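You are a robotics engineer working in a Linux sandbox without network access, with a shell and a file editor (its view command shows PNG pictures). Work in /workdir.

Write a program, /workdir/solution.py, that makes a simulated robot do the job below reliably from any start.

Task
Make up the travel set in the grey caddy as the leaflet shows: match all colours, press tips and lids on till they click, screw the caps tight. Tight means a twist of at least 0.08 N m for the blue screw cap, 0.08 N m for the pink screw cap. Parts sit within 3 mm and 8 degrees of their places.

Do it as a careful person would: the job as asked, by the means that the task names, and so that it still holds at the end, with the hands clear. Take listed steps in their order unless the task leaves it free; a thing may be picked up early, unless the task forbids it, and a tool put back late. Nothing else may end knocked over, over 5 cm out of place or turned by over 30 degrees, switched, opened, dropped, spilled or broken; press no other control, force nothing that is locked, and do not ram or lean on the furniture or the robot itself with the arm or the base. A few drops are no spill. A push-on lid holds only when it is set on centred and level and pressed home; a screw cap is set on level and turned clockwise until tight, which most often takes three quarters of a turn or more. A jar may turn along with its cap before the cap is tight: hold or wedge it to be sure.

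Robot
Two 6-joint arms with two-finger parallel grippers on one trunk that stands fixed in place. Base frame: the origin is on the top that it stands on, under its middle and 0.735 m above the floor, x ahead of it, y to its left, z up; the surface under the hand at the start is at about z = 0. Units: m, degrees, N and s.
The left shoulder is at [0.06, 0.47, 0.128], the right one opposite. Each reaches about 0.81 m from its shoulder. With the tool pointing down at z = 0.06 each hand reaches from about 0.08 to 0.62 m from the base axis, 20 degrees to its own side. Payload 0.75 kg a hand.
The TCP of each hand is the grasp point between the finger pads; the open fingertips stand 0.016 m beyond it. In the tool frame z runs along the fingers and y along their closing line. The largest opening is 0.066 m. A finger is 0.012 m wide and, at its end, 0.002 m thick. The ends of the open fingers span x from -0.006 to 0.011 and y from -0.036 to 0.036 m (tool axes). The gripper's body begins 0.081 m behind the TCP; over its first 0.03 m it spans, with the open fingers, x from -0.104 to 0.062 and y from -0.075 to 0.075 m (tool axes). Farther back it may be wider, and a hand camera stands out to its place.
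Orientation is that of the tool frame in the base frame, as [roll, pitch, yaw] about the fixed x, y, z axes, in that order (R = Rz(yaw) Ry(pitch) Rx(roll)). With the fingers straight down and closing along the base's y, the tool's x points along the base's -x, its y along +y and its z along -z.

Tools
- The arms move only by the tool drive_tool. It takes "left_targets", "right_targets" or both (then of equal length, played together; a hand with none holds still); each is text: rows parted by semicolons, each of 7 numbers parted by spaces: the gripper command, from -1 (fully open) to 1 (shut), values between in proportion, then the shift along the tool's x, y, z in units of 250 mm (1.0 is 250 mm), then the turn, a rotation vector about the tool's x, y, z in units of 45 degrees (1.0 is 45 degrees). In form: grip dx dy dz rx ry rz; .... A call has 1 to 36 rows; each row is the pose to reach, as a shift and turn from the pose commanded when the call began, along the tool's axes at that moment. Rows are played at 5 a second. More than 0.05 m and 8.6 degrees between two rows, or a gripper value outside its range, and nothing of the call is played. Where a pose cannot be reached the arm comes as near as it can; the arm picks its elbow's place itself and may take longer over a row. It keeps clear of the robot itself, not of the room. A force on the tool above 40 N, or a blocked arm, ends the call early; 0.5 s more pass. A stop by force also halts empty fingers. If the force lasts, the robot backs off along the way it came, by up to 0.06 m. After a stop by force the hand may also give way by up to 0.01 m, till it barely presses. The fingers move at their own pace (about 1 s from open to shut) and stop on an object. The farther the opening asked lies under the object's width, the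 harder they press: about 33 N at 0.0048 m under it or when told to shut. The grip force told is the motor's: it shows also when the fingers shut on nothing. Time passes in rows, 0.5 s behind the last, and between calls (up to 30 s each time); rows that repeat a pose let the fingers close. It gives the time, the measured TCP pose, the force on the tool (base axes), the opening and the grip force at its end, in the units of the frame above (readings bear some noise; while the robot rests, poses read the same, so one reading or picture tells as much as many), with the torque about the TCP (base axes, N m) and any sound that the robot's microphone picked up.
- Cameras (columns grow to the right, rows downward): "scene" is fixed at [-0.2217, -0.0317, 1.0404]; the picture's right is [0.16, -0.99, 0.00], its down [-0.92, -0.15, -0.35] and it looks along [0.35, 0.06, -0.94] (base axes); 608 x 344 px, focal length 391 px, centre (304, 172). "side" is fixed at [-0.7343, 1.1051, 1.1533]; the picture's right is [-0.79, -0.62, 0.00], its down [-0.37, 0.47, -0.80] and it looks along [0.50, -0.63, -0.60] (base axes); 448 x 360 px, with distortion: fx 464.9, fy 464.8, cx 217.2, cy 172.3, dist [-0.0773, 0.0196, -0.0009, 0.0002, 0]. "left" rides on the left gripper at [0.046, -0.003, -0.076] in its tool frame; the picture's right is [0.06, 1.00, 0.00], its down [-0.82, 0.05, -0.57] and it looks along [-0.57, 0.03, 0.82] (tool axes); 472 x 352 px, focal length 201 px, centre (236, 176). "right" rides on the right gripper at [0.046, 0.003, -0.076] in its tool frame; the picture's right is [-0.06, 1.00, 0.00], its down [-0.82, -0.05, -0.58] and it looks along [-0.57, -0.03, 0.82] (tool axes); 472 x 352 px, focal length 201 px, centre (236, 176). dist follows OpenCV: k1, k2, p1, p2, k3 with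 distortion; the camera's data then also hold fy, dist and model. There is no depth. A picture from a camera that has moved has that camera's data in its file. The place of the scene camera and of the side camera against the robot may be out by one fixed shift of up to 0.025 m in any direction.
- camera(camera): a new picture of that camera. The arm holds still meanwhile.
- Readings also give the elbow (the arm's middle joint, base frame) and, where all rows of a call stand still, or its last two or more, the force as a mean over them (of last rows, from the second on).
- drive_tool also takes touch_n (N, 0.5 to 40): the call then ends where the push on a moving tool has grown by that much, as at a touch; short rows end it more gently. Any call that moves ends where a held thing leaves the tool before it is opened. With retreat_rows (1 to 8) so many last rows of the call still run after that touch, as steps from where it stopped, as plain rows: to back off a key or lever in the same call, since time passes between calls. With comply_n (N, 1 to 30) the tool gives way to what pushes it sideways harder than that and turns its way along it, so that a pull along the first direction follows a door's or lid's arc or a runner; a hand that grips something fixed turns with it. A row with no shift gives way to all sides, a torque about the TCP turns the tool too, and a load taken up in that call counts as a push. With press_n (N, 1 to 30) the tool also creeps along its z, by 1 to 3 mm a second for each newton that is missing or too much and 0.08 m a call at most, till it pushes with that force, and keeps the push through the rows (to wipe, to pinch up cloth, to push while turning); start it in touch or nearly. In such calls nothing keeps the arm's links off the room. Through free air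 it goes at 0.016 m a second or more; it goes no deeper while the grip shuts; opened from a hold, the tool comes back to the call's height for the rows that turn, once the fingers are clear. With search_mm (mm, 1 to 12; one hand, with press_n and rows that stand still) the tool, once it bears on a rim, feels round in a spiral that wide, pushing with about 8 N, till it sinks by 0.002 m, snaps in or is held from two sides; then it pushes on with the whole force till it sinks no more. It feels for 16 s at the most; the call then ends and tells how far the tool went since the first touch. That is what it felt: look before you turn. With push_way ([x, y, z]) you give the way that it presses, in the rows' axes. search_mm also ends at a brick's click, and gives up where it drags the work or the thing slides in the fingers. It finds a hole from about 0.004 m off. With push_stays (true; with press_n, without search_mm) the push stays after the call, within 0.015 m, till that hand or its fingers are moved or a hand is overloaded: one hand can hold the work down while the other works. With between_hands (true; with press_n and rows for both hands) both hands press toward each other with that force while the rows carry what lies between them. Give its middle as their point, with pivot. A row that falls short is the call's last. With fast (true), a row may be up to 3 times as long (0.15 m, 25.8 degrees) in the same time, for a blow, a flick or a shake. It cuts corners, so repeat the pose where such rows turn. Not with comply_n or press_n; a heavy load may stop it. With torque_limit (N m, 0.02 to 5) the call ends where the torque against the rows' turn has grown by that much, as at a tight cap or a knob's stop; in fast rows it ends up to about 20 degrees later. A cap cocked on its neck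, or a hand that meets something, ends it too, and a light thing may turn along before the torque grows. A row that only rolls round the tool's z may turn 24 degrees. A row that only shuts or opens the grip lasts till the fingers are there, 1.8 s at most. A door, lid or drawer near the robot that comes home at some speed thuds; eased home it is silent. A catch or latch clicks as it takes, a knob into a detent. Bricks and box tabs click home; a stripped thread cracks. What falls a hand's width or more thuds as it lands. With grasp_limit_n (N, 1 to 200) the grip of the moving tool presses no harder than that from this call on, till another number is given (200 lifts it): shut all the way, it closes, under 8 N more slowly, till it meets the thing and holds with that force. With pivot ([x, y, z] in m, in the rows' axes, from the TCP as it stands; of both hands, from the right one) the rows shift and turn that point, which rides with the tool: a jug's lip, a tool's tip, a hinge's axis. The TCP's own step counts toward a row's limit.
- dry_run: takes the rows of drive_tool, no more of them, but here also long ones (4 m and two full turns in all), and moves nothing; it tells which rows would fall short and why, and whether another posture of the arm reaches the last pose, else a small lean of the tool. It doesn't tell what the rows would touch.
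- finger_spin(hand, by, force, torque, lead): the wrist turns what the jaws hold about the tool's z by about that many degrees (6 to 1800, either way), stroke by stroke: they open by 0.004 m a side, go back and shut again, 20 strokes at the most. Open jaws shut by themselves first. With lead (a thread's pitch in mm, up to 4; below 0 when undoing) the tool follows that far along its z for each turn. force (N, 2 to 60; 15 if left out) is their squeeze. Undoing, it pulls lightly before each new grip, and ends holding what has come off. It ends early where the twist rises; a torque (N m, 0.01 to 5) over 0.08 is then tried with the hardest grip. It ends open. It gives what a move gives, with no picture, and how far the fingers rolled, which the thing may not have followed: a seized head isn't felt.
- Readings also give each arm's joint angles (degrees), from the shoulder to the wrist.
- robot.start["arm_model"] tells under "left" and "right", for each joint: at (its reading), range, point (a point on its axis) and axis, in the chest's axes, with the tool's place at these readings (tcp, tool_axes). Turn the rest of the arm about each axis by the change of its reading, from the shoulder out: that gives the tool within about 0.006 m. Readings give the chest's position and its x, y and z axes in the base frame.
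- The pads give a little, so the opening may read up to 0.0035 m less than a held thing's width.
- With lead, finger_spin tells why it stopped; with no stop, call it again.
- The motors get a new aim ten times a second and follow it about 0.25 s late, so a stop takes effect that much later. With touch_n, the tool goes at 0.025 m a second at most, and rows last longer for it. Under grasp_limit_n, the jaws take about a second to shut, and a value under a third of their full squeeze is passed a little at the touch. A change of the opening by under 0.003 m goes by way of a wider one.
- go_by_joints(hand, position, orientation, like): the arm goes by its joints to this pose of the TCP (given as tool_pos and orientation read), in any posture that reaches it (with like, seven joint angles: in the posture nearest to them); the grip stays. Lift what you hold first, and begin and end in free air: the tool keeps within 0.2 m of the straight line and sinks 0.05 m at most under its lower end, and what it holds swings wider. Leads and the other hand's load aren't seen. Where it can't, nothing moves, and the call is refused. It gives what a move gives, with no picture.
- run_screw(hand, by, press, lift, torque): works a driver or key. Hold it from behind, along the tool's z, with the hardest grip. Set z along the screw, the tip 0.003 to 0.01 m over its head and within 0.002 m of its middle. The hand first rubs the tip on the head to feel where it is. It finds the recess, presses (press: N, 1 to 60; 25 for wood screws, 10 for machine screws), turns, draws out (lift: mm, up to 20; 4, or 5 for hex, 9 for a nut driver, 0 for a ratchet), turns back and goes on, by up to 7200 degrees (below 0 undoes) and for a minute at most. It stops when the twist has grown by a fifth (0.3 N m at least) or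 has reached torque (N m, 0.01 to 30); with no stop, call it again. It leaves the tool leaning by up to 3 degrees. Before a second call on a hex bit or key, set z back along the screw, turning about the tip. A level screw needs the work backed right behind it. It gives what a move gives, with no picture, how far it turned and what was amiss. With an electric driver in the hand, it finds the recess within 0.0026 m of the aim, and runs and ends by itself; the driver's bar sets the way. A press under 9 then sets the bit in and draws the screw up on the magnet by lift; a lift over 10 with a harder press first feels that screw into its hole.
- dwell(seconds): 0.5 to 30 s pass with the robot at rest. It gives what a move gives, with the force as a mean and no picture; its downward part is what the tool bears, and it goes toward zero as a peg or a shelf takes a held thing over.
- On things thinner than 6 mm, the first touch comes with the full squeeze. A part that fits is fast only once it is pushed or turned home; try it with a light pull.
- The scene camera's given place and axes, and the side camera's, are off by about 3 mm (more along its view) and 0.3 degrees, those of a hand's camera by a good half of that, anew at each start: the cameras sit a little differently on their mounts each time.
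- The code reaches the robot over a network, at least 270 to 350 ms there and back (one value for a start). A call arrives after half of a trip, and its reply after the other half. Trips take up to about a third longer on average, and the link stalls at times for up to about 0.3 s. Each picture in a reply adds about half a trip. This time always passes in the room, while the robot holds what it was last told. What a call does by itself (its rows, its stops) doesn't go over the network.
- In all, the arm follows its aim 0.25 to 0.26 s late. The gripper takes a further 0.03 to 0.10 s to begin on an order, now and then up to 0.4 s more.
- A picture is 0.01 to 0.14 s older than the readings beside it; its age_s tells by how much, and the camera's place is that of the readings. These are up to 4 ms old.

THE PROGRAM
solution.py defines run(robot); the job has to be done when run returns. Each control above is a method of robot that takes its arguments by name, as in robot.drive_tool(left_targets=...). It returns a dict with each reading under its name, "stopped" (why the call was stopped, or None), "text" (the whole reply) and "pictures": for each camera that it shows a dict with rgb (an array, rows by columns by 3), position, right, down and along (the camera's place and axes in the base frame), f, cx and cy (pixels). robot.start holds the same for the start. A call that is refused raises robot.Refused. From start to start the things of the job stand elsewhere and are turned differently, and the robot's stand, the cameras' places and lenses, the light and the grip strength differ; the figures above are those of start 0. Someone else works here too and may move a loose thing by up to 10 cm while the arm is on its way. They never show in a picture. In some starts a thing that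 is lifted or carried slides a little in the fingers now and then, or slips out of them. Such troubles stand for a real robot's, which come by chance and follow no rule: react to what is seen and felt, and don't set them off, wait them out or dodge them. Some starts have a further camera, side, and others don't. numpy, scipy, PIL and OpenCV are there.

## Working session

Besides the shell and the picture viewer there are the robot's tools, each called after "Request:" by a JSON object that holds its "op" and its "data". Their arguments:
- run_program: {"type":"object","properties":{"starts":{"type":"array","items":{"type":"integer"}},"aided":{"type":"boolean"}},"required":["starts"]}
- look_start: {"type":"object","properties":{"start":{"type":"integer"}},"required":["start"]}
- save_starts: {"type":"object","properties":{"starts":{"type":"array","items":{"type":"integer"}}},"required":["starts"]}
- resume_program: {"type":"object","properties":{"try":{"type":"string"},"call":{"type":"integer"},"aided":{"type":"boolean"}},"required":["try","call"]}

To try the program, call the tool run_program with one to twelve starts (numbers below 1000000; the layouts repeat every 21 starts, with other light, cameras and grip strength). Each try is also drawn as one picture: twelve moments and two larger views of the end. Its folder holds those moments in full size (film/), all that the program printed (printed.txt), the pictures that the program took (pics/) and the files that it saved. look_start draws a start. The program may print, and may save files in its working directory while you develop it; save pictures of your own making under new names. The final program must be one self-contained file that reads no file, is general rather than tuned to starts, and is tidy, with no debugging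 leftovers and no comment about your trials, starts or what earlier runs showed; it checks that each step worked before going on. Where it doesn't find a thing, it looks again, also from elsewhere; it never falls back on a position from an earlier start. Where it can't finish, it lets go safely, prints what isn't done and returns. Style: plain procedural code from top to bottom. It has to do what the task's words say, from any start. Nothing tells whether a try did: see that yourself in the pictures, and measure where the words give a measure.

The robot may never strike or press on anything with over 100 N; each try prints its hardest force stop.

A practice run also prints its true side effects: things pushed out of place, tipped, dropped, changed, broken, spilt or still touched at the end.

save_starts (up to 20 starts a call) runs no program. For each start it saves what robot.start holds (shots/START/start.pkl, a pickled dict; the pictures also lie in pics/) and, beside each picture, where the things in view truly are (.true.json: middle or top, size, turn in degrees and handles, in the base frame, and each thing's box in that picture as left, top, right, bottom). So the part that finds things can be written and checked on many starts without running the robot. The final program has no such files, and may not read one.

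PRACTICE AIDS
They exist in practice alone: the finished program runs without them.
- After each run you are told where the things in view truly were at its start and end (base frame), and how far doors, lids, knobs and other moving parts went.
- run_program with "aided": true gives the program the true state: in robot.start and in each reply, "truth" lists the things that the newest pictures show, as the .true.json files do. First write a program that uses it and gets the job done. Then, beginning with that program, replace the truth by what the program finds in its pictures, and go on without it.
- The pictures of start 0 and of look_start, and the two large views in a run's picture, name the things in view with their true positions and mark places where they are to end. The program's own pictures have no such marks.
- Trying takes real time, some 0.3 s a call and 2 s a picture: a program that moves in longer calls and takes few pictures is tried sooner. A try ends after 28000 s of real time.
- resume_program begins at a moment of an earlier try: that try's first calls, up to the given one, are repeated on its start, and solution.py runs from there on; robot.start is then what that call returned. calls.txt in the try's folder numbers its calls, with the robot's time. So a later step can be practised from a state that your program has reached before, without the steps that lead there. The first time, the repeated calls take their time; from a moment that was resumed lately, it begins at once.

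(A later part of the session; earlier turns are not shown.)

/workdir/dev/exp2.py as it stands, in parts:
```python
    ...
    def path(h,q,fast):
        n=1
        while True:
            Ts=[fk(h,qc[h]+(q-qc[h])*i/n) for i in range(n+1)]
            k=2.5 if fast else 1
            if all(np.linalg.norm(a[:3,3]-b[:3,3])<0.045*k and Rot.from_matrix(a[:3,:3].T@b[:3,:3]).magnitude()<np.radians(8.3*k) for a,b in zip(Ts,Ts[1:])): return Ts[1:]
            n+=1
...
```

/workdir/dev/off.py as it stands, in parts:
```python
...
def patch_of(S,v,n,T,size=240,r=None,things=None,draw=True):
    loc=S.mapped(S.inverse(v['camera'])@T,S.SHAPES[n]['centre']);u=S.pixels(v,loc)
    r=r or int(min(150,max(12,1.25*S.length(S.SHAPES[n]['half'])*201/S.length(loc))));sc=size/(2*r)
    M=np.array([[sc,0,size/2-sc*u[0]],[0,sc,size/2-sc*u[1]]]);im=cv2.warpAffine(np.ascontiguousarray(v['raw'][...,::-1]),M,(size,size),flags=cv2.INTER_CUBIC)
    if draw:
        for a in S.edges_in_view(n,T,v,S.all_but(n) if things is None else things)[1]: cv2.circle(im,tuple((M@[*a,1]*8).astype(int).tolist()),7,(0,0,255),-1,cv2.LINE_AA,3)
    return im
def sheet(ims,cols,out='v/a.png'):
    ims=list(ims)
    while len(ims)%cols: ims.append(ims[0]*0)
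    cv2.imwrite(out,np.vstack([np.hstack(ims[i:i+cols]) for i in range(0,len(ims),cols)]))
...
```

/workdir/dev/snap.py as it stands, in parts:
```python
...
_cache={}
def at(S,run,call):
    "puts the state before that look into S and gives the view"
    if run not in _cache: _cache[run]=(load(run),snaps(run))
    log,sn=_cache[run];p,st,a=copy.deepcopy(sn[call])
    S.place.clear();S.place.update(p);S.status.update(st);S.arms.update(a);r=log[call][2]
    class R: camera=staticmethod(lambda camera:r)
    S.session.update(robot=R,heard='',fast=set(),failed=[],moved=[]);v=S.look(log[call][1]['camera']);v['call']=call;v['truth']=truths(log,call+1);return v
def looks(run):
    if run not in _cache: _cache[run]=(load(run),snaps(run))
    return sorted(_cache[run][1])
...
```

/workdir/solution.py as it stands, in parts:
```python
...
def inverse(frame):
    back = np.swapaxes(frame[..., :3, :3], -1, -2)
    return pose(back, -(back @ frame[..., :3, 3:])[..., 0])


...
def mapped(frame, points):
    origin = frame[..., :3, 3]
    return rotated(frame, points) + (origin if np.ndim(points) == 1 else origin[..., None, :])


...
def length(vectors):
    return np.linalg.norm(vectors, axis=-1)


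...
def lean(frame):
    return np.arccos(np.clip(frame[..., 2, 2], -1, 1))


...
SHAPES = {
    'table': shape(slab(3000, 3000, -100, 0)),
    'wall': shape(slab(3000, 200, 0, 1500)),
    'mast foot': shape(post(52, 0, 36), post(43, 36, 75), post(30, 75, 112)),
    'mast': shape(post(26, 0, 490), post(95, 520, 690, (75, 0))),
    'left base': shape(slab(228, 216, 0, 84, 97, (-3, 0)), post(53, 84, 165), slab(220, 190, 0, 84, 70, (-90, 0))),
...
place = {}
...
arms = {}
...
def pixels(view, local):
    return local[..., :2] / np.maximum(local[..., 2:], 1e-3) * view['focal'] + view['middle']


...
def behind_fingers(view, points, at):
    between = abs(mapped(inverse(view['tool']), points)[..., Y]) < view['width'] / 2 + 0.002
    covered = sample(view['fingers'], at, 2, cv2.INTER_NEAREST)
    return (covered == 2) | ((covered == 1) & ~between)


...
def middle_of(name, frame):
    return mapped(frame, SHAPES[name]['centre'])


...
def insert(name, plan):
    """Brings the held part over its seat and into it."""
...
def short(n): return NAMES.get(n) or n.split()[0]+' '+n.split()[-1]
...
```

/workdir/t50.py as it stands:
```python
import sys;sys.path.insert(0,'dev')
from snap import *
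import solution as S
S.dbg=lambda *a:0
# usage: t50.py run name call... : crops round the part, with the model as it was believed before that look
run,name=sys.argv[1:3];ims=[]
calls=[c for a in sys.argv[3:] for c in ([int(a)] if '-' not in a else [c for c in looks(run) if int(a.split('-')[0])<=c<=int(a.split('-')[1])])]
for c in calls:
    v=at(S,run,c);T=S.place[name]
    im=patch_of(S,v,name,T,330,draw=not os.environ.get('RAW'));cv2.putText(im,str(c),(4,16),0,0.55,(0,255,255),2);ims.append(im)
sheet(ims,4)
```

```bash
cd /workdir && sed -n 330,358p src/7_handle.py; cat dev/off.py; ls runs | tail -8; grep -n "mirror" runs/019_start2/dbg.txt | cut -c1-220 | head -70
```

```text
def sight_work(hand):
    """Looks at the held part and at its seat."""
    view = look(hand)
    refit_held(hand, view)
    if not sight_seat(arms[hand]['part'], view):
        raise Trouble('the caddy does not show')


def lead_in(name, plan, way):
    """Dips the part's low edge into the mouth, slides it to the wall, and straightens it on the way down."""
    hand, mouth = plan['hand'], mouth_of(name, plan)
    tilt, back, _, strength, depth, _ = ENTRIES[kind(name)] * ENTRY_UNITS
    slide, stiff = way * np.sign(back), outward(hand, mouth[:3, 3])
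    push = strength * (slide + 1.2 * stiff * (slide @ stiff))
    dbg('  hover', rel(name, plan, way))
    for level in np.array([0, -1.5, -3]) * MM:
        bear(hand, leaning(mouth, way, back, level, tilt), -2 * UP, 2 if level else 3)
        dbg('  dip', rel(name, plan, way), arms[hand]['push'])
        if arms[hand]['push'] > 2.4:
            break
    bear(hand, leaning(mouth, way, 0, level, tilt), push - 2 * UP, 4)
    dbg('  slide', rel(name, plan, way), arms[hand]['push'])
    bear(hand, raised(mouth, level - 0.001), push - 2.5 * UP, 5)
    dbg('  straight', rel(name, plan, way), arms[hand]['push'])
    bear(hand, raised(mouth, -depth), 0.2 * push - UP, 3)
    dbg('  sink', rel(name, plan, way), arms[hand]['push'])


import pickle,glob,sys,time,cv2,numpy as np
np.set_printoptions(precision=2,suppress=True,linewidth=190)
def load(run):
    run=run if run.startswith('runs') else 'runs/'+run
    log,ref=pickle.load(open(run+'/log.pkl','rb'))
    files=sorted(f for f in glob.glob(run+'/pics/*.png') if not f.split('/')[-1].startswith('000'))
    k=0
    for name,kw,r in log[1:]:
        if name=='camera':
            r['pictures'][kw['camera']]['rgb']=cv2.imread(files[k])[...,::-1].copy();r['file']=files[k];k+=1
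    return log
NAMES={'travel caddy':'caddy','flat lens case':'case','pocket mirror':'mirror','lens applicator':'applicator','travel set leaflet':'leaflet','first travel set parts board':'left board','second travel set parts board':'right board'}
def short(n): return NAMES.get(n) or n.split()[0]+' '+n.split()[-1]
def truths(log,upto=None):
    d={}
    for e in log[:upto]:
        for t in e[2].get('truth') or []: d[short(t['name'])]=t
    return d
class Start:
    def __init__(s,log): s.start=log[0][2]
def views_of(S,log,upto=None):
    "S = the solution module"
    S.begin(Start(log));V=[]
    for i,(name,kw,r) in enumerate(log[:upto]):
        if name=='camera':
            class R: camera=staticmethod(lambda camera:r)
            S.session['robot']=R;v=S.look(kw['camera']);v['call']=i;V.append(v)
        elif name not in('start','dry_run'): S.note(r)
    return V
import os
def calibrated(S,run,upto=None,n=14):
    "views with the calibration of the first n pictures (cached)"
    log=load(run);V=views_of(S,log,upto);f='v/cal_%s.pkl'%run.replace('runs/','')
    for h in S.HANDS: S.learn_mount(h,V[:n])
    for v in V[n:]: v['q']=S.joints_in_picture(v)
    if not os.path.exists(f):
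        S.balance_colours(V[:n]);sg=S.sight_caddy(V[:n]);c=S.calibrate(sg);sg=S.sight_caddy(V[:n],[c]);c=S.calibrate(sg);print(run,'miss',np.array([x['miss'] for x in sg]))
        pickle.dump((c,{h:{k:S.arms[h][k] for k in('error','flex','base','mount','balance')} for h in S.HANDS}),open(f,'wb'))
    c,a=pickle.load(open(f,'rb'))
    for h in a: S.arms[h].update(a[h])
    S.place['caddy']=c
    return log,[S.prepare(v) for v in V]
def true_frame(S,t,tr):
    "truth pose (upright) in the calibrated frame, through the caddy"
    c=tr['caddy'];W=S.place['caddy']@S.inverse(S.shift(*c['centre'][:2],0)@S.turn(2,c['yaw']*S.DEG))
    W=S.shift(*(S.place['caddy'][:2,3]-c['centre'][:2]),0)
    return W@S.shift(*t['centre'][:2],t['foot_top_z'][0])@S.turn(2,t['yaw']*S.DEG)
def overlay(S,v,names,scale=3,box=None,things=None,frames=None):
    im=cv2.resize(v['raw'][...,::-1],None,fx=scale,fy=scale,interpolation=cv2.INTER_CUBIC)
    for n in names:
        T=(frames or {}).get(n,S.place.get(n))
        if T is None: continue
        p,at,nn,mx,sz=S.edges_in_view(n,T,v,S.all_but(n) if things is None else things)
        for a in at: cv2.circle(im,(int((a[0]+0.5)*scale),int((a[1]+0.5)*scale)),1,(0,0,255),-1)
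    return im
def patch_of(S,v,n,T,size=240,r=None,things=None,draw=True):
    loc=S.mapped(S.inverse(v['camera'])@T,S.SHAPES[n]['centre']);u=S.pixels(v,loc)
    r=r or int(min(150,max(12,1.25*S.length(S.SHAPES[n]['half'])*201/S.length(loc))));sc=size/(2*r)
    M=np.array([[sc,0,size/2-sc*u[0]],[0,sc,size/2-sc*u[1]]]);im=cv2.warpAffine(np.ascontiguousarray(v['raw'][...,::-1]),M,(size,size),flags=cv2.INTER_CUBIC)
    if draw:
        for a in S.edges_in_view(n,T,v,S.all_but(n) if things is None else things)[1]: cv2.circle(im,tuple((M@[*a,1]*8).astype(int).tolist()),7,(0,0,255),-1,cv2.LINE_AA,3)
    return im
def sheet(ims,cols,out='v/a.png'):
    ims=list(ims)
    while len(ims)%cols: ims.append(ims[0]*0)
    cv2.imwrite(out,np.vstack([np.hstack(ims[i:i+cols]) for i in range(0,len(ims),cols)]))
def closeups(S,runs,kind,near=0.17):
    "yields run, name, views near the part (while it stood where it first stood), truth frame, truth"
    for run in runs:
        log,V=calibrated(S,run);tr=truths(log,V[13]['call']+1)
        for n,t in tr.items():
            if not n.endswith(kind): continue
            T=true_frame(S,t,tr);c=S.mapped(T,S.SHAPES[n]['centre']);vs=[]
            for v in V:
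                now=truths(log,v['call']+1).get(n)
                if not now or np.abs(np.subtract(now['centre'],t['centre'])).max()>0.0015: continue
                loc=S.mapped(S.inverse(v['camera']),c);u=S.pixels(v,loc)
                if 0.03<loc[2] and S.length(loc)<near and 20<u[0]<450 and 10<u[1]<330 and not S.behind_fingers(v,c,u): vs.append(v)
            yield run,n,vs,T,t
018_start16
018_start18
018_start19
018_start6
019_start0
019_start1
019_start2
019_start3
383:[332 523]   review mirror 0.00 0.00 [ 0.  0. -0.]
491:[427 669] ==  mirror loose
492:[427 669] PLAN mirror {'cost': np.float64(0.009606063111545883), 'hand': 'right', 'slant': np.float64(0.0), 'spin': np.float64(3.141592653589793), 'opening': np.float64(0.022), 'release': np.float64(0.014), 'turn': n
493:[429 673]   review mirror 0.98 59.33 [-1.12  0.31  0.11]
494:[431 675]   loose mirror 0.83 53.84 [ 0.87  0.07  0.63  0.46 -0.57  0.11] tilt 0.10
495:[433 677]   loose mirror 0.85 115.72 [-0.37  4.29 -4.52  1.57  0.37  0.31] tilt 1.64
497:[435 679]   loose mirror 0.97 182.44 [ 0.52  3.28 -1.23  2.55 -0.47  0.02] tilt 4.12
500:[438 683]   held mirror 0.37 32.20 [ 0.05 -0.37 -0.01 -0.12 -0.01  0.77] or 93.69 [ 1.6  -0.78 -2.88  0.33  1.94 -0.27]
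502:[440 686]   held mirror 0.94 95.37 [0.05 0.09 0.   0.01 0.02 0.15] or 86.83 [ 0.34  0.13 -0.17 -0.06  0.53  0.16]
505:[443 689]   held mirror 0.93 85.94 [-0.1   0.16  0.01 -0.11 -0.02  0.13] or 83.66 [ 1.35  0.22 -0.9  -0.21  6.23  0.24]
514:[451 701]   held mirror 0.90 83.35 [-0.14  0.18  0.01 -0.1   0.    0.13] or 80.52 [ 1.41  0.25 -0.87 -0.2   6.19  0.18]
527:[463 719]   held mirror 0.91 92.69 [-0.37  0.05 -0.01  0.12  0.1  -0.09] or 93.80 [-0.93  0.01  0.12  0.19  1.83 -0.22]
537:[472 733]   held mirror 0.88 89.63 [-0.31  0.02 -0.    0.05  0.11  0.02] or 92.96 [-1.23 -0.11  2.49 -0.12  2.76 -0.16]
547:[481 746]   held mirror 0.82 83.81 [-0.42  0.   -0.01  0.08  0.11  0.14] or 88.68 [-1.59 -0.07  0.97  0.01  4.1  -0.12]
559:[490 762] TROUBLE mirror the mirror does not go in
560:[493 765]   held mirror 0.87 81.10 [-0.07  0.14 -0.01 -0.02  0.11  0.25] or 95.81 [ 0.99  0.25 -1.12 -0.22  5.11  0.21]
562:[500 775]   review mirror 0.70 40.23 [ -2.67 -11.23  -0.66]
563:[500 775] ==  mirror loose
564:[500 775] PLAN mirror {'cost': np.float64(0.5972101694217413), 'hand': 'right', 'slant': np.float64(0.0), 'spin': np.float64(0.0), 'opening': np.float64(0.022), 'release': np.float64(0.014), 'turn': np.float64(1e-06)
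565:[502 779]   review mirror 0.90 35.88 [-1.52  7.63  0.33]
566:[504 781]   loose mirror 0.91 51.63 [-0.29 -4.21  2.16 -4.45  0.43 -0.11] tilt 0.91
567:[506 783]   loose mirror 0.78 96.55 [ 0.34  1.18  3.05  0.37 -0.35 -0.43] tilt 0.49
569:[508 785]   loose mirror 0.84 159.39 [ 0.04 -0.48 -0.86 -0.01  0.01  0.16] tilt 0.50
572:[511 789]   held mirror 0.80 81.23 [ 0.12 -0.53  0.   -0.02  0.01  0.14] or 83.84 [ 0.46 -0.51 -0.63 -0.02  0.25  0.26]
573:[513 792]   held mirror 0.84 85.09 [-0.   -0.49  0.    0.07  0.01  0.05] or 87.81 [-0.35 -0.36  0.28 -0.23  1.23 -0.39]
576:[516 795]   held mirror 0.81 82.65 [-0.22 -0.49 -0.    0.1  -0.02  0.06] or 69.80 [ 0.48 -0.34 -0.15 -0.19  4.5  -0.23]
589:[528 814]   in seat mirror 0.97 66.53 free 79.04 [-0.06 -0.46 -2.08  7.16  0.73 -0.07] filled 0.82 [ 0.05 -0.24  2.71  0.66  0.06 -0.05]
590:[528 814]   TRUTH mirror started in caddy [51.43 25.62] [0.01, 0.068] yaw -1.00 tilt 0
591:[528 814] ==  mirror started
594:[532 820]   in seat mirror 0.68 48.84 free 58.38 [ 0.11 -0.31 -0.48 -4.86 -0.45 -0.23] filled 0.80 [ 0.29  0.07  9.13 -0.18 -0.11 -0.02]
596:[534 822]   in seat mirror 0.66 35.65 free 35.13 [ 0.16  0.86 -0.96  0.37 -0.29  0.01] filled 0.99 [ 0.4   0.08 -0.11 -0.2  -0.5  -0.78]
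599:[536 825]   in seat mirror 0.78 49.73 free 51.37 [ 0.07  2.36 -2.27  1.53 -0.12  0.35] filled 1.00 [ 0.1   0.1  -1.04 -0.42 -0.36 -0.53]
604:[542 833]   in seat mirror 0.74 51.32 free 53.10 [ 0.01 -2.38  3.2  -2.05  0.07  0.05] filled 0.94 [ 0.13 -0.41  8.74  0.72  0.51 -0.11]
605:[542 833]   TRUTH mirror loose in caddy [51.43 25.62] [0.01, 0.068] yaw 0.00 tilt 0
606:[542 833] ==  mirror loose
607:[542 833] PLAN mirror {'cost': np.float64(0.009535352375167741), 'hand': 'right', 'slant': np.float64(0.0), 'spin': np.float64(3.141592653589793), 'opening': np.float64(0.022), 'release': np.float64(0.014), 'turn': n
609:[544 835]   review mirror 0.68 43.33 [ 0.05 -1.88  1.05]
610:[546 838]   loose mirror 0.62 47.15 [ 0.04 -2.11  8.01 -0.78 -0.21  0.37] tilt 0.05
611:[548 840]   loose mirror 0.60 95.88 [-0.18 -0.09  0.56  0.02 -0.04  0.26] tilt 0.10
613:[550 842]   loose mirror 0.61 146.44 [ 0.07 -0.05 -1.84 -0.01 -0.04  0.01] tilt 0.14
616:[553 845]   held mirror 0.38 34.41 [-0.03  0.38  0.01  0.13  0.09 -0.2 ] or 69.83 [ 0.85 -0.13 11.19  0.24 15.94  0.65]
618:[555 848]   held mirror 0.44 48.60 [ 0.14  0.08  0.03 -0.01  0.02  0.3 ] or 84.64 [ -5.36  -0.38   9.67  -0.1  -11.97  -0.64]
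622:[558 852]   held mirror 0.69 68.34 [0.07 0.03 0.01 0.1  0.06 0.12] or 84.71 [-4.53 -0.13  2.25  0.03  5.51  0.04]
635:[570 870]   in seat mirror 0.60 34.31 free 32.85 [ 2.4  -3.46  5.09  1.85  0.39 -6.44] filled 0.28 [-0.04 -0.02  9.69  0.11  0.35  0.62]
636:[570 870]   TRUTH mirror started in caddy [52.42 25.53] [0.01, 0.068] yaw 0.00 tilt 0
637:[570 870] ==  mirror started
640:[575 880]   in seat mirror 0.96 53.36 free 53.22 [ 0.41 -1.09 -1.33  2.14 -0.29 -0.05] filled 0.89 [ 0.49 -0.02 -0.41  0.28 -0.31  1.07]
642:[577 882]   in seat mirror 0.62 46.50 free 47.50 [ 1.61  1.97 -4.56  4.95 -2.4   0.86] filled 0.72 [ 0.04 -0.07  6.42  0.05 -0.31  0.19]
645:[579 884]   in seat mirror 0.66 43.50 free 50.67 [ 1.37  0.23 -2.76  3.32 -2.02  0.3 ] filled 0.62 [ 0.05 -0.06  3.27  0.08  0.12  0.48]
650:[585 893]   in seat mirror 0.56 50.37 free 43.75 [-0.32 11.46 -3.48  0.11 -1.09  0.08] filled 0.51 [-0.23  0.08 12.22 -0.27 -0.69  0.43]
651:[585 893]   TRUTH mirror loose in caddy [52.51 26.52] [0.01, 0.068] yaw 0.00 tilt 3
652:[585 893] ==  mirror loose
653:[585 893] PLAN mirror {'cost': np.float64(0.13765242496797742), 'hand': 'left', 'slant': np.float64(0.20943951023931956), 'spin': np.float64(0.0), 'opening': np.float64(0.022), 'release': np.float64(0.014), 'turn': n
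655:[587 895]   review mirror 0.52 32.45 [ 5.   -1.69 -0.69]
656:[589 897]   loose mirror 0.57 31.75 [ 2.34 -3.08 -1.   -5.02 -3.1  -1.74] tilt 7.67
657:[591 899]   loose mirror 0.67 81.73 [ 3.33 -7.13 -2.36 -7.71 -3.   -0.74] tilt 15.52
658:[591 899] TROUBLE mirror the mirror lies otherwise than it seemed
659:[592 902] ==  mirror loose
660:[592 902] PLAN mirror {'cost': np.float64(1.208121073522071), 'hand': 'left', 'slant': np.float64(0.20943951023931956), 'spin': np.float64(0.0), 'opening': np.float64(0.022), 'release': np.float64(0.014), 'turn': np.
662:[594 904]   review mirror 0.68 45.87 [ 0.22 -5.62 -0.5 ]
663:[596 906]   loose mirror 0.65 37.40 [ 1.84  0.07 -0.02 -1.04 -1.9   0.01] tilt 17.59
664:[598 908]   loose mirror 0.77 83.76 [ 2.62  0.93 -3.51  1.84 -1.76  0.88] tilt 17.36
667:[601 911]   loose mirror 0.63 102.29 [ 0.34 -1.89 -0.89 -0.05  0.    0.06] tilt 17.39
670:[604 915]   held mirror 0.49 52.80 [ 0.31  0.32  0.02 -0.17  0.07  0.35] or 71.55 [ 0.91  0.21 -1.68 -0.73  4.52  0.19]
671:[606 918]   held mirror 0.49 52.75 [ 0.22  0.24  0.01 -0.19  0.06  0.46] or 81.58 [ 1.02  0.39  6.93 -0.4   7.73  0.67]
675:[609 922]   held mirror 0.73 81.53 [ 0.01 -0.08  0.01 -0.01 -0.01 -0.27] or 81.39 [-0.08  0.02  0.74  0.01 -0.92 -0.39]
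689:[623 942]   held mirror 0.68 75.66 [ 0.07 -0.01  0.01 -0.08  0.03 -0.11] or 68.64 [ 0.43 -0.12 -2.   -0.29  3.87 -0.36]
703:[637 963]   held mirror 0.72 80.05 [ 0.2  -0.01  0.02 -0.07  0.08 -0.  ] or 81.99 [ 0.99 -0.12 -2.34 -0.15  3.21 -0.47]
716:[650 983]   held mirror 0.73 81.55 [ 0.24 -0.01  0.02 -0.03  0.08 -0.01] or 82.01 [ 0.94 -0.12 -2.11 -0.06  3.1  -0.42]
730:[663 1002]   held mirror 0.64 54.50 [ 0.17  0.03  0.03 -0.11  0.06  0.07] or 55.80 [-1.35  0.15  1.38 -0.38  2.06  0.18]
```

```bash
cd /workdir && python t50.py 019_start2 mirror 429 431 433 435 438 443 451 528 && sed -n 496,560p runs/019_start2/dbg.txt | cut -c1-150 | grep -v trim
```

```text
[435 679]   loose mirror 0.97 182.44 [ 0.52  3.28 -1.23  2.55 -0.47  0.02] tilt 4.12
[436 681]   gripped 2.80
[436 681]   hold [-3.86 -0.   -0.53  0.   -2.73  0.  ]
[438 683]   held mirror 0.37 32.20 [ 0.05 -0.37 -0.01 -0.12 -0.01  0.77] or 93.69 [ 1.6  -0.78 -2.88  0.33  1.94 -0.27]
[438 683]   SLID
[440 686]   held mirror 0.94 95.37 [0.05 0.09 0.   0.01 0.02 0.15] or 86.83 [ 0.34  0.13 -0.17 -0.06  0.53  0.16]
[440 686]   caddy False 0.93 100.98 [-0.17  0.48  0.21 -0.21 -0.23  0.35]
[440 686]   way [0.65 0.76 0.  ] [ 0.28  0.96 -0.  ]
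[443 689]   held mirror 0.93 85.94 [-0.1   0.16  0.01 -0.11 -0.02  0.13] or 83.66 [ 1.35  0.22 -0.9  -0.21  6.23  0.24]
[443 689]   caddy False 0.90 84.60 [-0.31 -0.25 -0.12 -0.3  -0.17  0.45]
[444 691]   hover [-1.7  -0.31  7.62 -0.22 12.89 -0.14]
[445 693]   dip [-1.87 -0.32 -0.09 -0.19 12.84  0.31] 7.50
[446 694]   slide [ 0.42 -1.23 -2.   -0.14 12.78  0.43] 1.20
[447 697]   straight [ 1.12 -0.92 -4.38 -0.42 -0.19  0.38] -0.80
[448 698]   sink [ 0.98 -0.52 -5.   -0.28 -0.2   0.09] 8.00
[451 701]   held mirror 0.90 83.35 [-0.14  0.18  0.01 -0.1   0.    0.13] or 80.52 [ 1.41  0.25 -0.87 -0.2   6.19  0.18]
[451 701]   caddy False 0.87 82.80 [-0.05  0.23  0.35 -0.04 -0.1   0.05]
[453 704]   hover [-1.58 -0.69  6.55 -0.1  12.98 -0.25]
[454 706]   dip [-1.3  -1.37 -1.28 -0.12 12.71  0.04] 2.20
[455 708]   dip [-2.81 -2.51 -4.47 -0.54 13.28  0.07] 0.00
[456 709]   dip [-2.86 -2.59 -5.35 -0.54 13.43  0.05] 0.40
[457 711]   slide [ 0.42 -0.37 -5.24 -0.2  13.07  0.19] 0.10
[458 713]   straight [ 2.15 -0.22 -4.83 -0.32 -0.26  0.44] 0.90
[459 715]   sink [ 0.6  -0.27 -4.84 -0.24 -0.2   0.14] 1.20
[460 716]   lower [ 0.34  1.76 -6.06  0.4  -0.29  0.06] 11.10
[463 719]   held mirror 0.91 92.69 [-0.37  0.05 -0.01  0.12  0.1  -0.09] or 93.80 [-0.93  0.01  0.12  0.19  1.83 -0.22]
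[463 719]   caddy False 0.74 84.51 [ 0.57 -0.32 -0.65 -0.24  0.03 -0.58]
[464 721]   hover [-1.42  0.01  6.48  0.04 13.26 -0.06]
[465 723]   dip [-1.14  0.65 -0.76  0.22 12.61 -0.18] 6.70
[466 725]   slide [ 2.7   0.16 -0.78  0.13 12.54 -0.07] 0.70
[467 727]   straight [ 2.66 -0.15 -1.55 -0.18 -0.57 -0.11] 1.20
[468 728]   sink [-0.11  2.01 -5.17  0.33 -0.11  0.22] 0.30
[469 730]   lower [ 1.92 -0.49 -5.37 -0.1  -0.27  0.23] 11.10
[472 733]   held mirror 0.88 89.63 [-0.31  0.02 -0.    0.05  0.11  0.02] or 92.96 [-1.23 -0.11  2.49 -0.12  2.76 -0.16]
[472 733]   caddy False 0.66 78.06 [ 0.23  0.09 -0.22 -0.12 -0.   -0.06]
[473 735]   hover [-2.54  0.2   7.49 -0.05 13.01  0.18]
[474 736]   dip [-0.95  0.78 -1.19  0.17 12.65 -0.35] 5.50
[475 738]   slide [ 3.85 -0.43 -1.11  0.15 12.52 -0.34] 1.10
[476 740]   straight [ 3.49 -0.66 -1.68  0.04 -0.68 -0.27] 3.60
[477 742]   sink [ 0.04  1.01 -5.51  0.41 -0.07 -0.03] 2.20
[478 744]   lower [ 1.57  1.79 -6.61  0.39 -0.44 -0.1 ] 11.20
[481 746]   held mirror 0.82 83.81 [-0.42  0.   -0.01  0.08  0.11  0.14] or 88.68 [-1.59 -0.07  0.97  0.01  4.1  -0.12]
[481 746]   caddy False 0.74 67.18 [-0.2  -0.19 -0.11 -0.11 -0.06  0.13]
[482 748]   hover [-1.59 -0.69  7.03 -0.37 12.89 -0.1 ]
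[483 750]   dip [-1.07 -0.16 -0.57 -0.15 12.65 -0.18] 1.00
[484 752]   dip [-1.67  0.08 -2.57 -0.07 12.71 -0.17] 0.70
[485 753]   dip [-2.7   0.24 -4.62  0.09 12.98 -0.13] 0.60
[486 755]   slide [-1.45 -0.27 -4.16  0.11 12.84 -0.55] -0.30
[487 757]   straight [ 0.4  -0.76 -5.71 -0.02 -0.38 -0.37] -0.30
[488 759]   sink [-2.41  0.46 -5.74  0.16  0.33 -0.08] -2.30
[489 760]   lower [ 1.83 -0.39 -6.84 -0.03 -0.23 -0.06] 10.40
[490 762] TROUBLE mirror the mirror does not go in
[493 765]   held mirror 0.87 81.10 [-0.07  0.14 -0.01 -0.02  0.11  0.25] or 95.81 [ 0.99  0.25 -1.12 -0.22  5.11  0.21]
```

View /workdir/v/a.png

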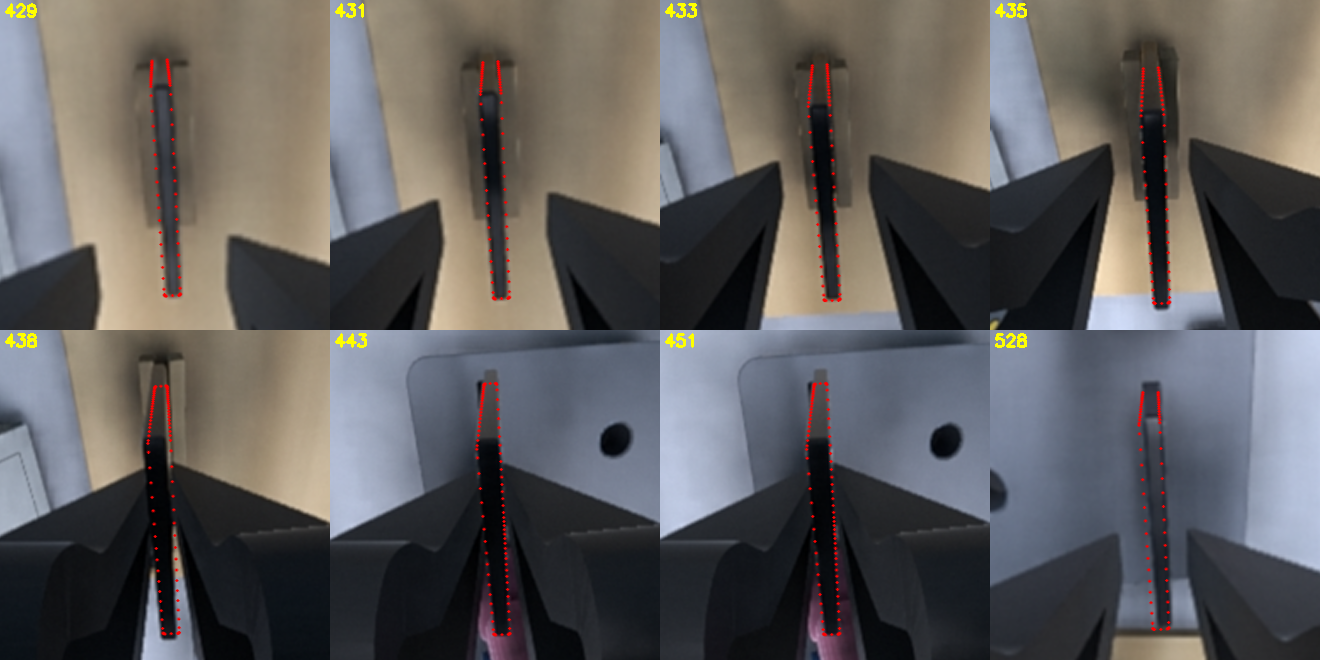

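```bash
cd /workdir && cat > t52.py <<'E'
import sys;sys.path.insert(0,'dev')
from snap import *
import solution as S
S.dbg=lambda *a:0
ims=[]
for run in ['019_start0','019_start3','019_start1']:
    best=[]
    for c in looks(run)[14:]:
        v=at(S,run,c);T=S.place['mirror'];e=S.mapped(S.inverse(T),v['camera'][:3,3]);loc=S.mapped(S.inverse(v['camera'])@T,S.SHAPES['mirror']['centre']);u=S.pixels(v,loc)
        if loc[2]>0 and 40<u[0]<430 and 30<u[1]<300 and abs(e[1])>0.04 and not S.behind_fingers(v,S.middle_of('mirror',T),u): best.append((S.length(loc)/abs(e[1])**.5,c))
    print(run,[c for _,c in sorted(best)[:8]])
    for _,c in sorted(best)[:6:3]:
        v=at(S,run,c)
        for d in (0,1):
            im=patch_of(S,v,'mirror',S.place['mirror'],330,draw=d);cv2.putText(im,str(c),(4,16),0,0.55,(0,255,255),2);ims.append(im)
sheet(ims,4)
E
python t52.py
```

```text
019_start0 [599, 417, 593, 415, 420, 413, 623, 591]
019_start3 [382, 593, 151, 162, 149, 65, 76, 62]
019_start1 [606, 600, 305, 308, 303, 581, 603, 527]
```

View /workdir/v/a.png

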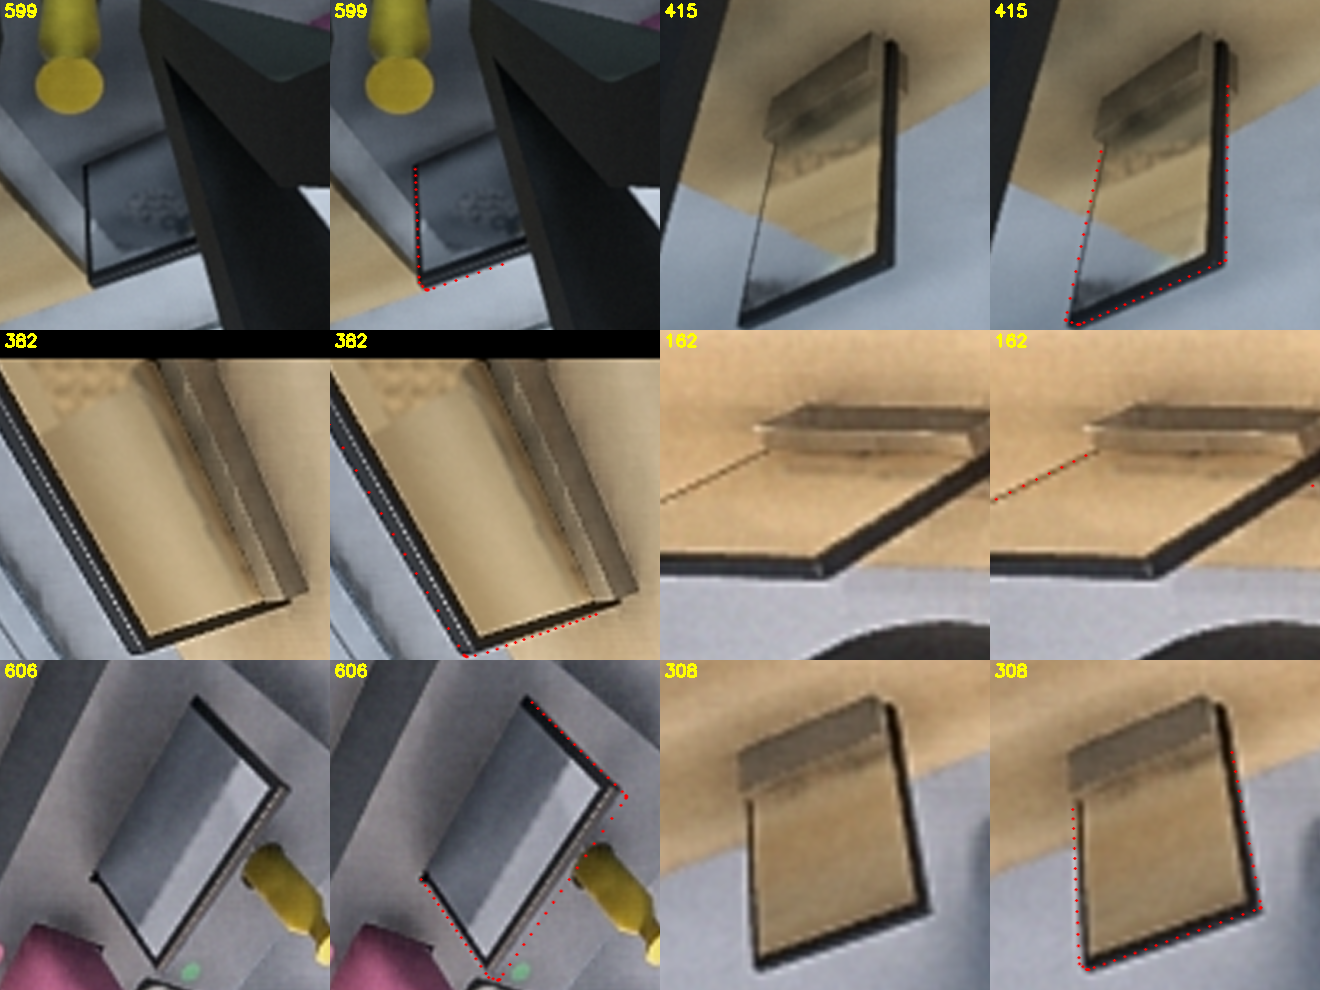

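```bash
cd /workdir && cat > t53.py <<'E'
import sys;sys.path.insert(0,'dev')
from snap import *
import solution as S,snap
S.dbg=lambda *a:0
# believed and true middle of the held part, in the tool frame
for run in sys.argv[1:]:
    last=None;L=looks(run);log=snap._cache[run][0]
    for i,c in enumerate(L[14:-1],14):
        sn=snap._cache[run][1][c];h=log[c][1]['camera'];n=sn[2][h]['part']
        if not n: last=None;continue
        v=at(S,run,c);now={short(t['name']):t for t in log[c][2].get('truth') or []}
        if n not in now: continue
        t=now[n];cad=v['truth']['caddy'];d=np.r_[S.place['caddy'][:2,3]-cad['centre'][:2],0]
        p=S.mapped(S.inverse(v['tool']),np.array(t['centre'])+d)*1000
        b=S.mapped(S.arms[h]['hold'],S.SHAPES[n]['centre'])*1000
        s='%s %d %s true %s believed %s tilt %s / %.0f'%(run[4:],c,n,p.round(1),b.round(1),t.get('tilt',0),S.lean(S.place[n])/S.DEG)
        if last is None or np.abs(p-last[0]).max()>2 or np.abs(b-last[1]).max()>2: print(s if last is None else '      '+s)
        last=p,b
E
python t53.py 019_start0 019_start1 019_start2 019_start3
```

```text
start0 60 blue bottle true [ 4.   0.6 14.8] believed [ 2.8  0.  15.3] tilt 0 / 0
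start0 89 pink bottle true [ 2.8  0.1 12.6] believed [ 2.5  0.  12.7] tilt 0 / 0
start0 122 blue tip true [ 0.7 -1.4 16.6] believed [ 1.6  0.  15.3] tilt 0 / 0
      start0 124 blue tip true [ 1.4  0.9 17.4] believed [ 2.1 -0.2 15.3] tilt 12 / 13
start0 148 pink tip true [-0.5  0.5 17. ] believed [ 2.3  0.  15. ] tilt 1 / 0
      start0 150 pink tip true [ 1.7  0.7 17.6] believed [ 3.2 -0.2 15.1] tilt 13 / 13
start0 173 blue cap true [ 2.3 -0.4 11.5] believed [ 2.3 -0.  11.8] tilt 0 / 0
start0 256 pink cap true [ 7.5 -0.2 15.2] believed [ 3.9 -0.  15.9] tilt 0 / 0
      start0 258 pink cap true [ 4.  1. 15.] believed [ 3.6 -0.3 15.9] tilt 4 / 5
start0 367 case true [  6.  -18.4  20.4] believed [  4.5 -17.4  20.8] tilt 1 / 1
      start0 369 case true [  7.4 -17.1  20.7] believed [  6.7 -17.5  20.7] tilt 7 / 7
start0 394 green lid true [ 3.5 -0.3 11.2] believed [ 3.2 -0.  11.2] tilt 0 / 0
start0 420 white lid true [ 3.   1.4 11. ] believed [ 2.7 -0.  10.8] tilt 0 / 0
start0 453 mirror true [ 1.8 -0.9 13.8] believed [ 1.4 -0.  15.2] tilt 0 / 0
start0 496 mirror true [-1.3 -0.1 31.6] believed [ 3. -0. 14.] tilt 0 / 0
      start0 498 mirror true [-1.6  0.2 31.1] believed [ 3.2  0.  26.9] tilt 11 / 13
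      start0 509 mirror true [-1.  -0.2 30.9] believed [ 0.3 -0.2 30.7] tilt 10 / 13
start0 555 applicator true [ 3.3 -2.  15.7] believed [ 3.8 -0.  16.2] tilt 1 / 1
start0 602 applicator true [ 1.3  0.4 19.4] believed [ 2.1 -0.  18.4] tilt 0 / 1
start1 59 blue bottle true [ 1.6  0.1 11.5] believed [ 2.5 -0.  12.4] tilt 0 / 0
start1 88 pink bottle true [ 0.8 -0.3 12.1] believed [ 2.2 -0.  12.8] tilt 0 / 1
start1 118 blue tip true [ 2.1 -1.5 18.3] believed [ 2.9  0.  17.8] tilt 1 / 0
start1 192 blue cap true [ 3.3  0.7 11.7] believed [ 2.7  0.  12.8] tilt 0 / 0
start1 274 case true [ -2.4 -17.1  22.9] believed [ -0.5 -17.4  19.9] tilt 0 / 14
      start1 279 case true [ -3.  -16.7  22.5] believed [ -3.5 -17.3  23.3] tilt 3 / 7
start1 317 case true [-4.1 15.3 17.6] believed [-6.2 15.6 17. ] tilt 0 / 0
start1 346 green lid true [ 4.5  0.3 11. ] believed [ 3.4  0.  12.1] tilt 1 / 1
start1 378 white lid true [ 3.1 -0.2 15. ] believed [ 1.6 -0.  15.2] tilt 0 / 5
start1 448 white lid true [ 3.5 -1.4 13.3] believed [ 2.4 -0.  13.6] tilt 0 / 0
start1 502 mirror true [ 1.7  0.1 13.8] believed [ 2.5 -0.  14.8] tilt 4 / 4
start1 530 applicator true [ 3.1 -1.8 16.1] believed [ 3.1  0.  16.2] tilt 1 / 0
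start1 579 applicator true [ 0.2  0.2 17. ] believed [ 2.9 -0.  15.9] tilt 0 / 3
start2 59 blue bottle true [ 2.4  0.4 12.3] believed [ 1.9  0.  12.9] tilt 0 / 1
start2 88 pink bottle true [ 3.   0.3 11.6] believed [ 2.6 -0.  12.1] tilt 0 / 0
start2 118 blue tip true [ 2.5 -0.2 17.7] believed [ 2.5  0.  14.7] tilt 0 / 0
start2 146 pink tip true [ 3.3  0.1 19.1] believed [ 3.5 -0.  16.4] tilt 0 / 0
start2 174 blue cap true [ 3.9 -0.6 11.4] believed [ 3.3 -0.  11.9] tilt 0 / 1
start2 254 pink cap true [ 2.2 -0.1 11.5] believed [ 2.7  0.  12.5] tilt 0 / 0
start2 341 case true [ 6.8 17.8 16.1] believed [ 7.3 17.4 16.3] tilt 0 / 1
start2 385 green lid true [ 3.6 -0.1 11.6] believed [ 2.8 -0.  12.2] tilt 0 / 0
start2 411 white lid true [ 0.6  1.1 12.8] believed [ 2.4 -0.  11.5] tilt 0 / 0
      start2 413 white lid true [ 2.1 -1.  12.2] believed [ 2.4 -0.3 11.5] tilt 6 / 6
start2 438 mirror true [ 5.9 -0.9  6. ] believed [ 0.  -0.  12.5] tilt 1 / 4
      start2 440 mirror true [ 5.8 -0.6  6. ] believed [ 1.7 -0.8  9.7] tilt 15 / 13
start2 511 mirror true [ 4.4 -0.3  9.6] believed [ 3.3  0.  12.1] tilt 0 / 1
start2 553 mirror true [-1.9 -0.5 31.3] believed [ 2.8 -0.  13.8] tilt 0 / 0
      start2 555 mirror true [-2.5  0.1 31.2] believed [ 4.4 -0.1 24.8] tilt 11 / 13
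      start2 558 mirror true [-1.6 -0.1 30.5] believed [-3.9 -0.5 34.5] tilt 11 / 13
start2 604 mirror true [16.7 -2.9 21.7] believed [ 5.5  0.  26.8] tilt 11 / 17
      start2 609 mirror true [17.  -0.2 22.3] believed [ 8.6  0.5 33.2] tilt 18 / 13
start2 702 applicator true [ 3.9  0.1 17.3] believed [ 3.6  0.  17.9] tilt 1 / 0
start2 767 applicator true [ 4.3 -0.7 13.6] believed [ 3.9  0.  15. ] tilt 1 / 0
start2 817 applicator true [ 0.5  0.4 18.2] believed [ 0.8 -0.  17.5] tilt 0 / 1
start2 859 applicator true [ 2.  -0.4 15.4] believed [ 2.3 -0.  15.4] tilt 0 / 0
start3 60 blue bottle true [ 5.5 -0.6 13.7] believed [ 5.   0.  13.5] tilt 0 / 1
      start3 65 blue bottle true [ 7.3  0.  15.2] believed [ 6.6 -0.  16.1] tilt 9 / 9
start3 87 pink bottle true [ 3.9 -0.1 12.2] believed [ 2.8  0.  12.6] tilt 0 / 0
      start3 89 pink bottle true [ 1.5  0.6 12.7] believed [ 3.  -0.1 12.6] tilt 9 / 9
      start3 92 pink bottle true [ 3.5  0.1 15.1] believed [ 2.8 -0.1 12.7] tilt 8 / 9
start3 119 blue tip true [ 0.1  0.2 16.6] believed [ 3.   0.  14.6] tilt 0 / 0
      start3 121 blue tip true [ 2.9  0.1 15.4] believed [ 3.3 -0.1 14.6] tilt 13 / 13
start3 147 pink tip true [ 6.   1.  16.6] believed [ 4.5 -0.  14.9] tilt 0 / 0
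start3 173 blue cap true [-0.2 -1.9 11.9] believed [ 0.6  0.  12.8] tilt 0 / 0
start3 266 pink cap true [ 3.4 -0.7 14.5] believed [ 4.2  0.  15.9] tilt 2 / 0
start3 365 case true [-3.3 17.9 15.6] believed [-3.1 17.4 17.1] tilt 7 / 6
start3 393 green lid true [ 2.6 -0.2 12.1] believed [ 2.7  0.  12.8] tilt 0 / 0
start3 419 white lid true [ 2.1 -0.2 14. ] believed [ 1.6 -0.  13.3] tilt 0 / 8
start3 449 mirror true [ 3.8 -0.4 10.3] believed [-2.2 -0.  16.9] tilt 1 / 5
      start3 465 mirror true [ 4.6  0.2 11.9] believed [-2.1 -0.2 16.9] tilt 18 / 13
start3 536 mirror true [2.6 0.2 9.4] believed [ 2.3 -0.  11.4] tilt 3 / 5
start3 570 applicator true [ 3.   0.4 15.8] believed [ 3.4 -0.  16.5] tilt 0 / 0
```

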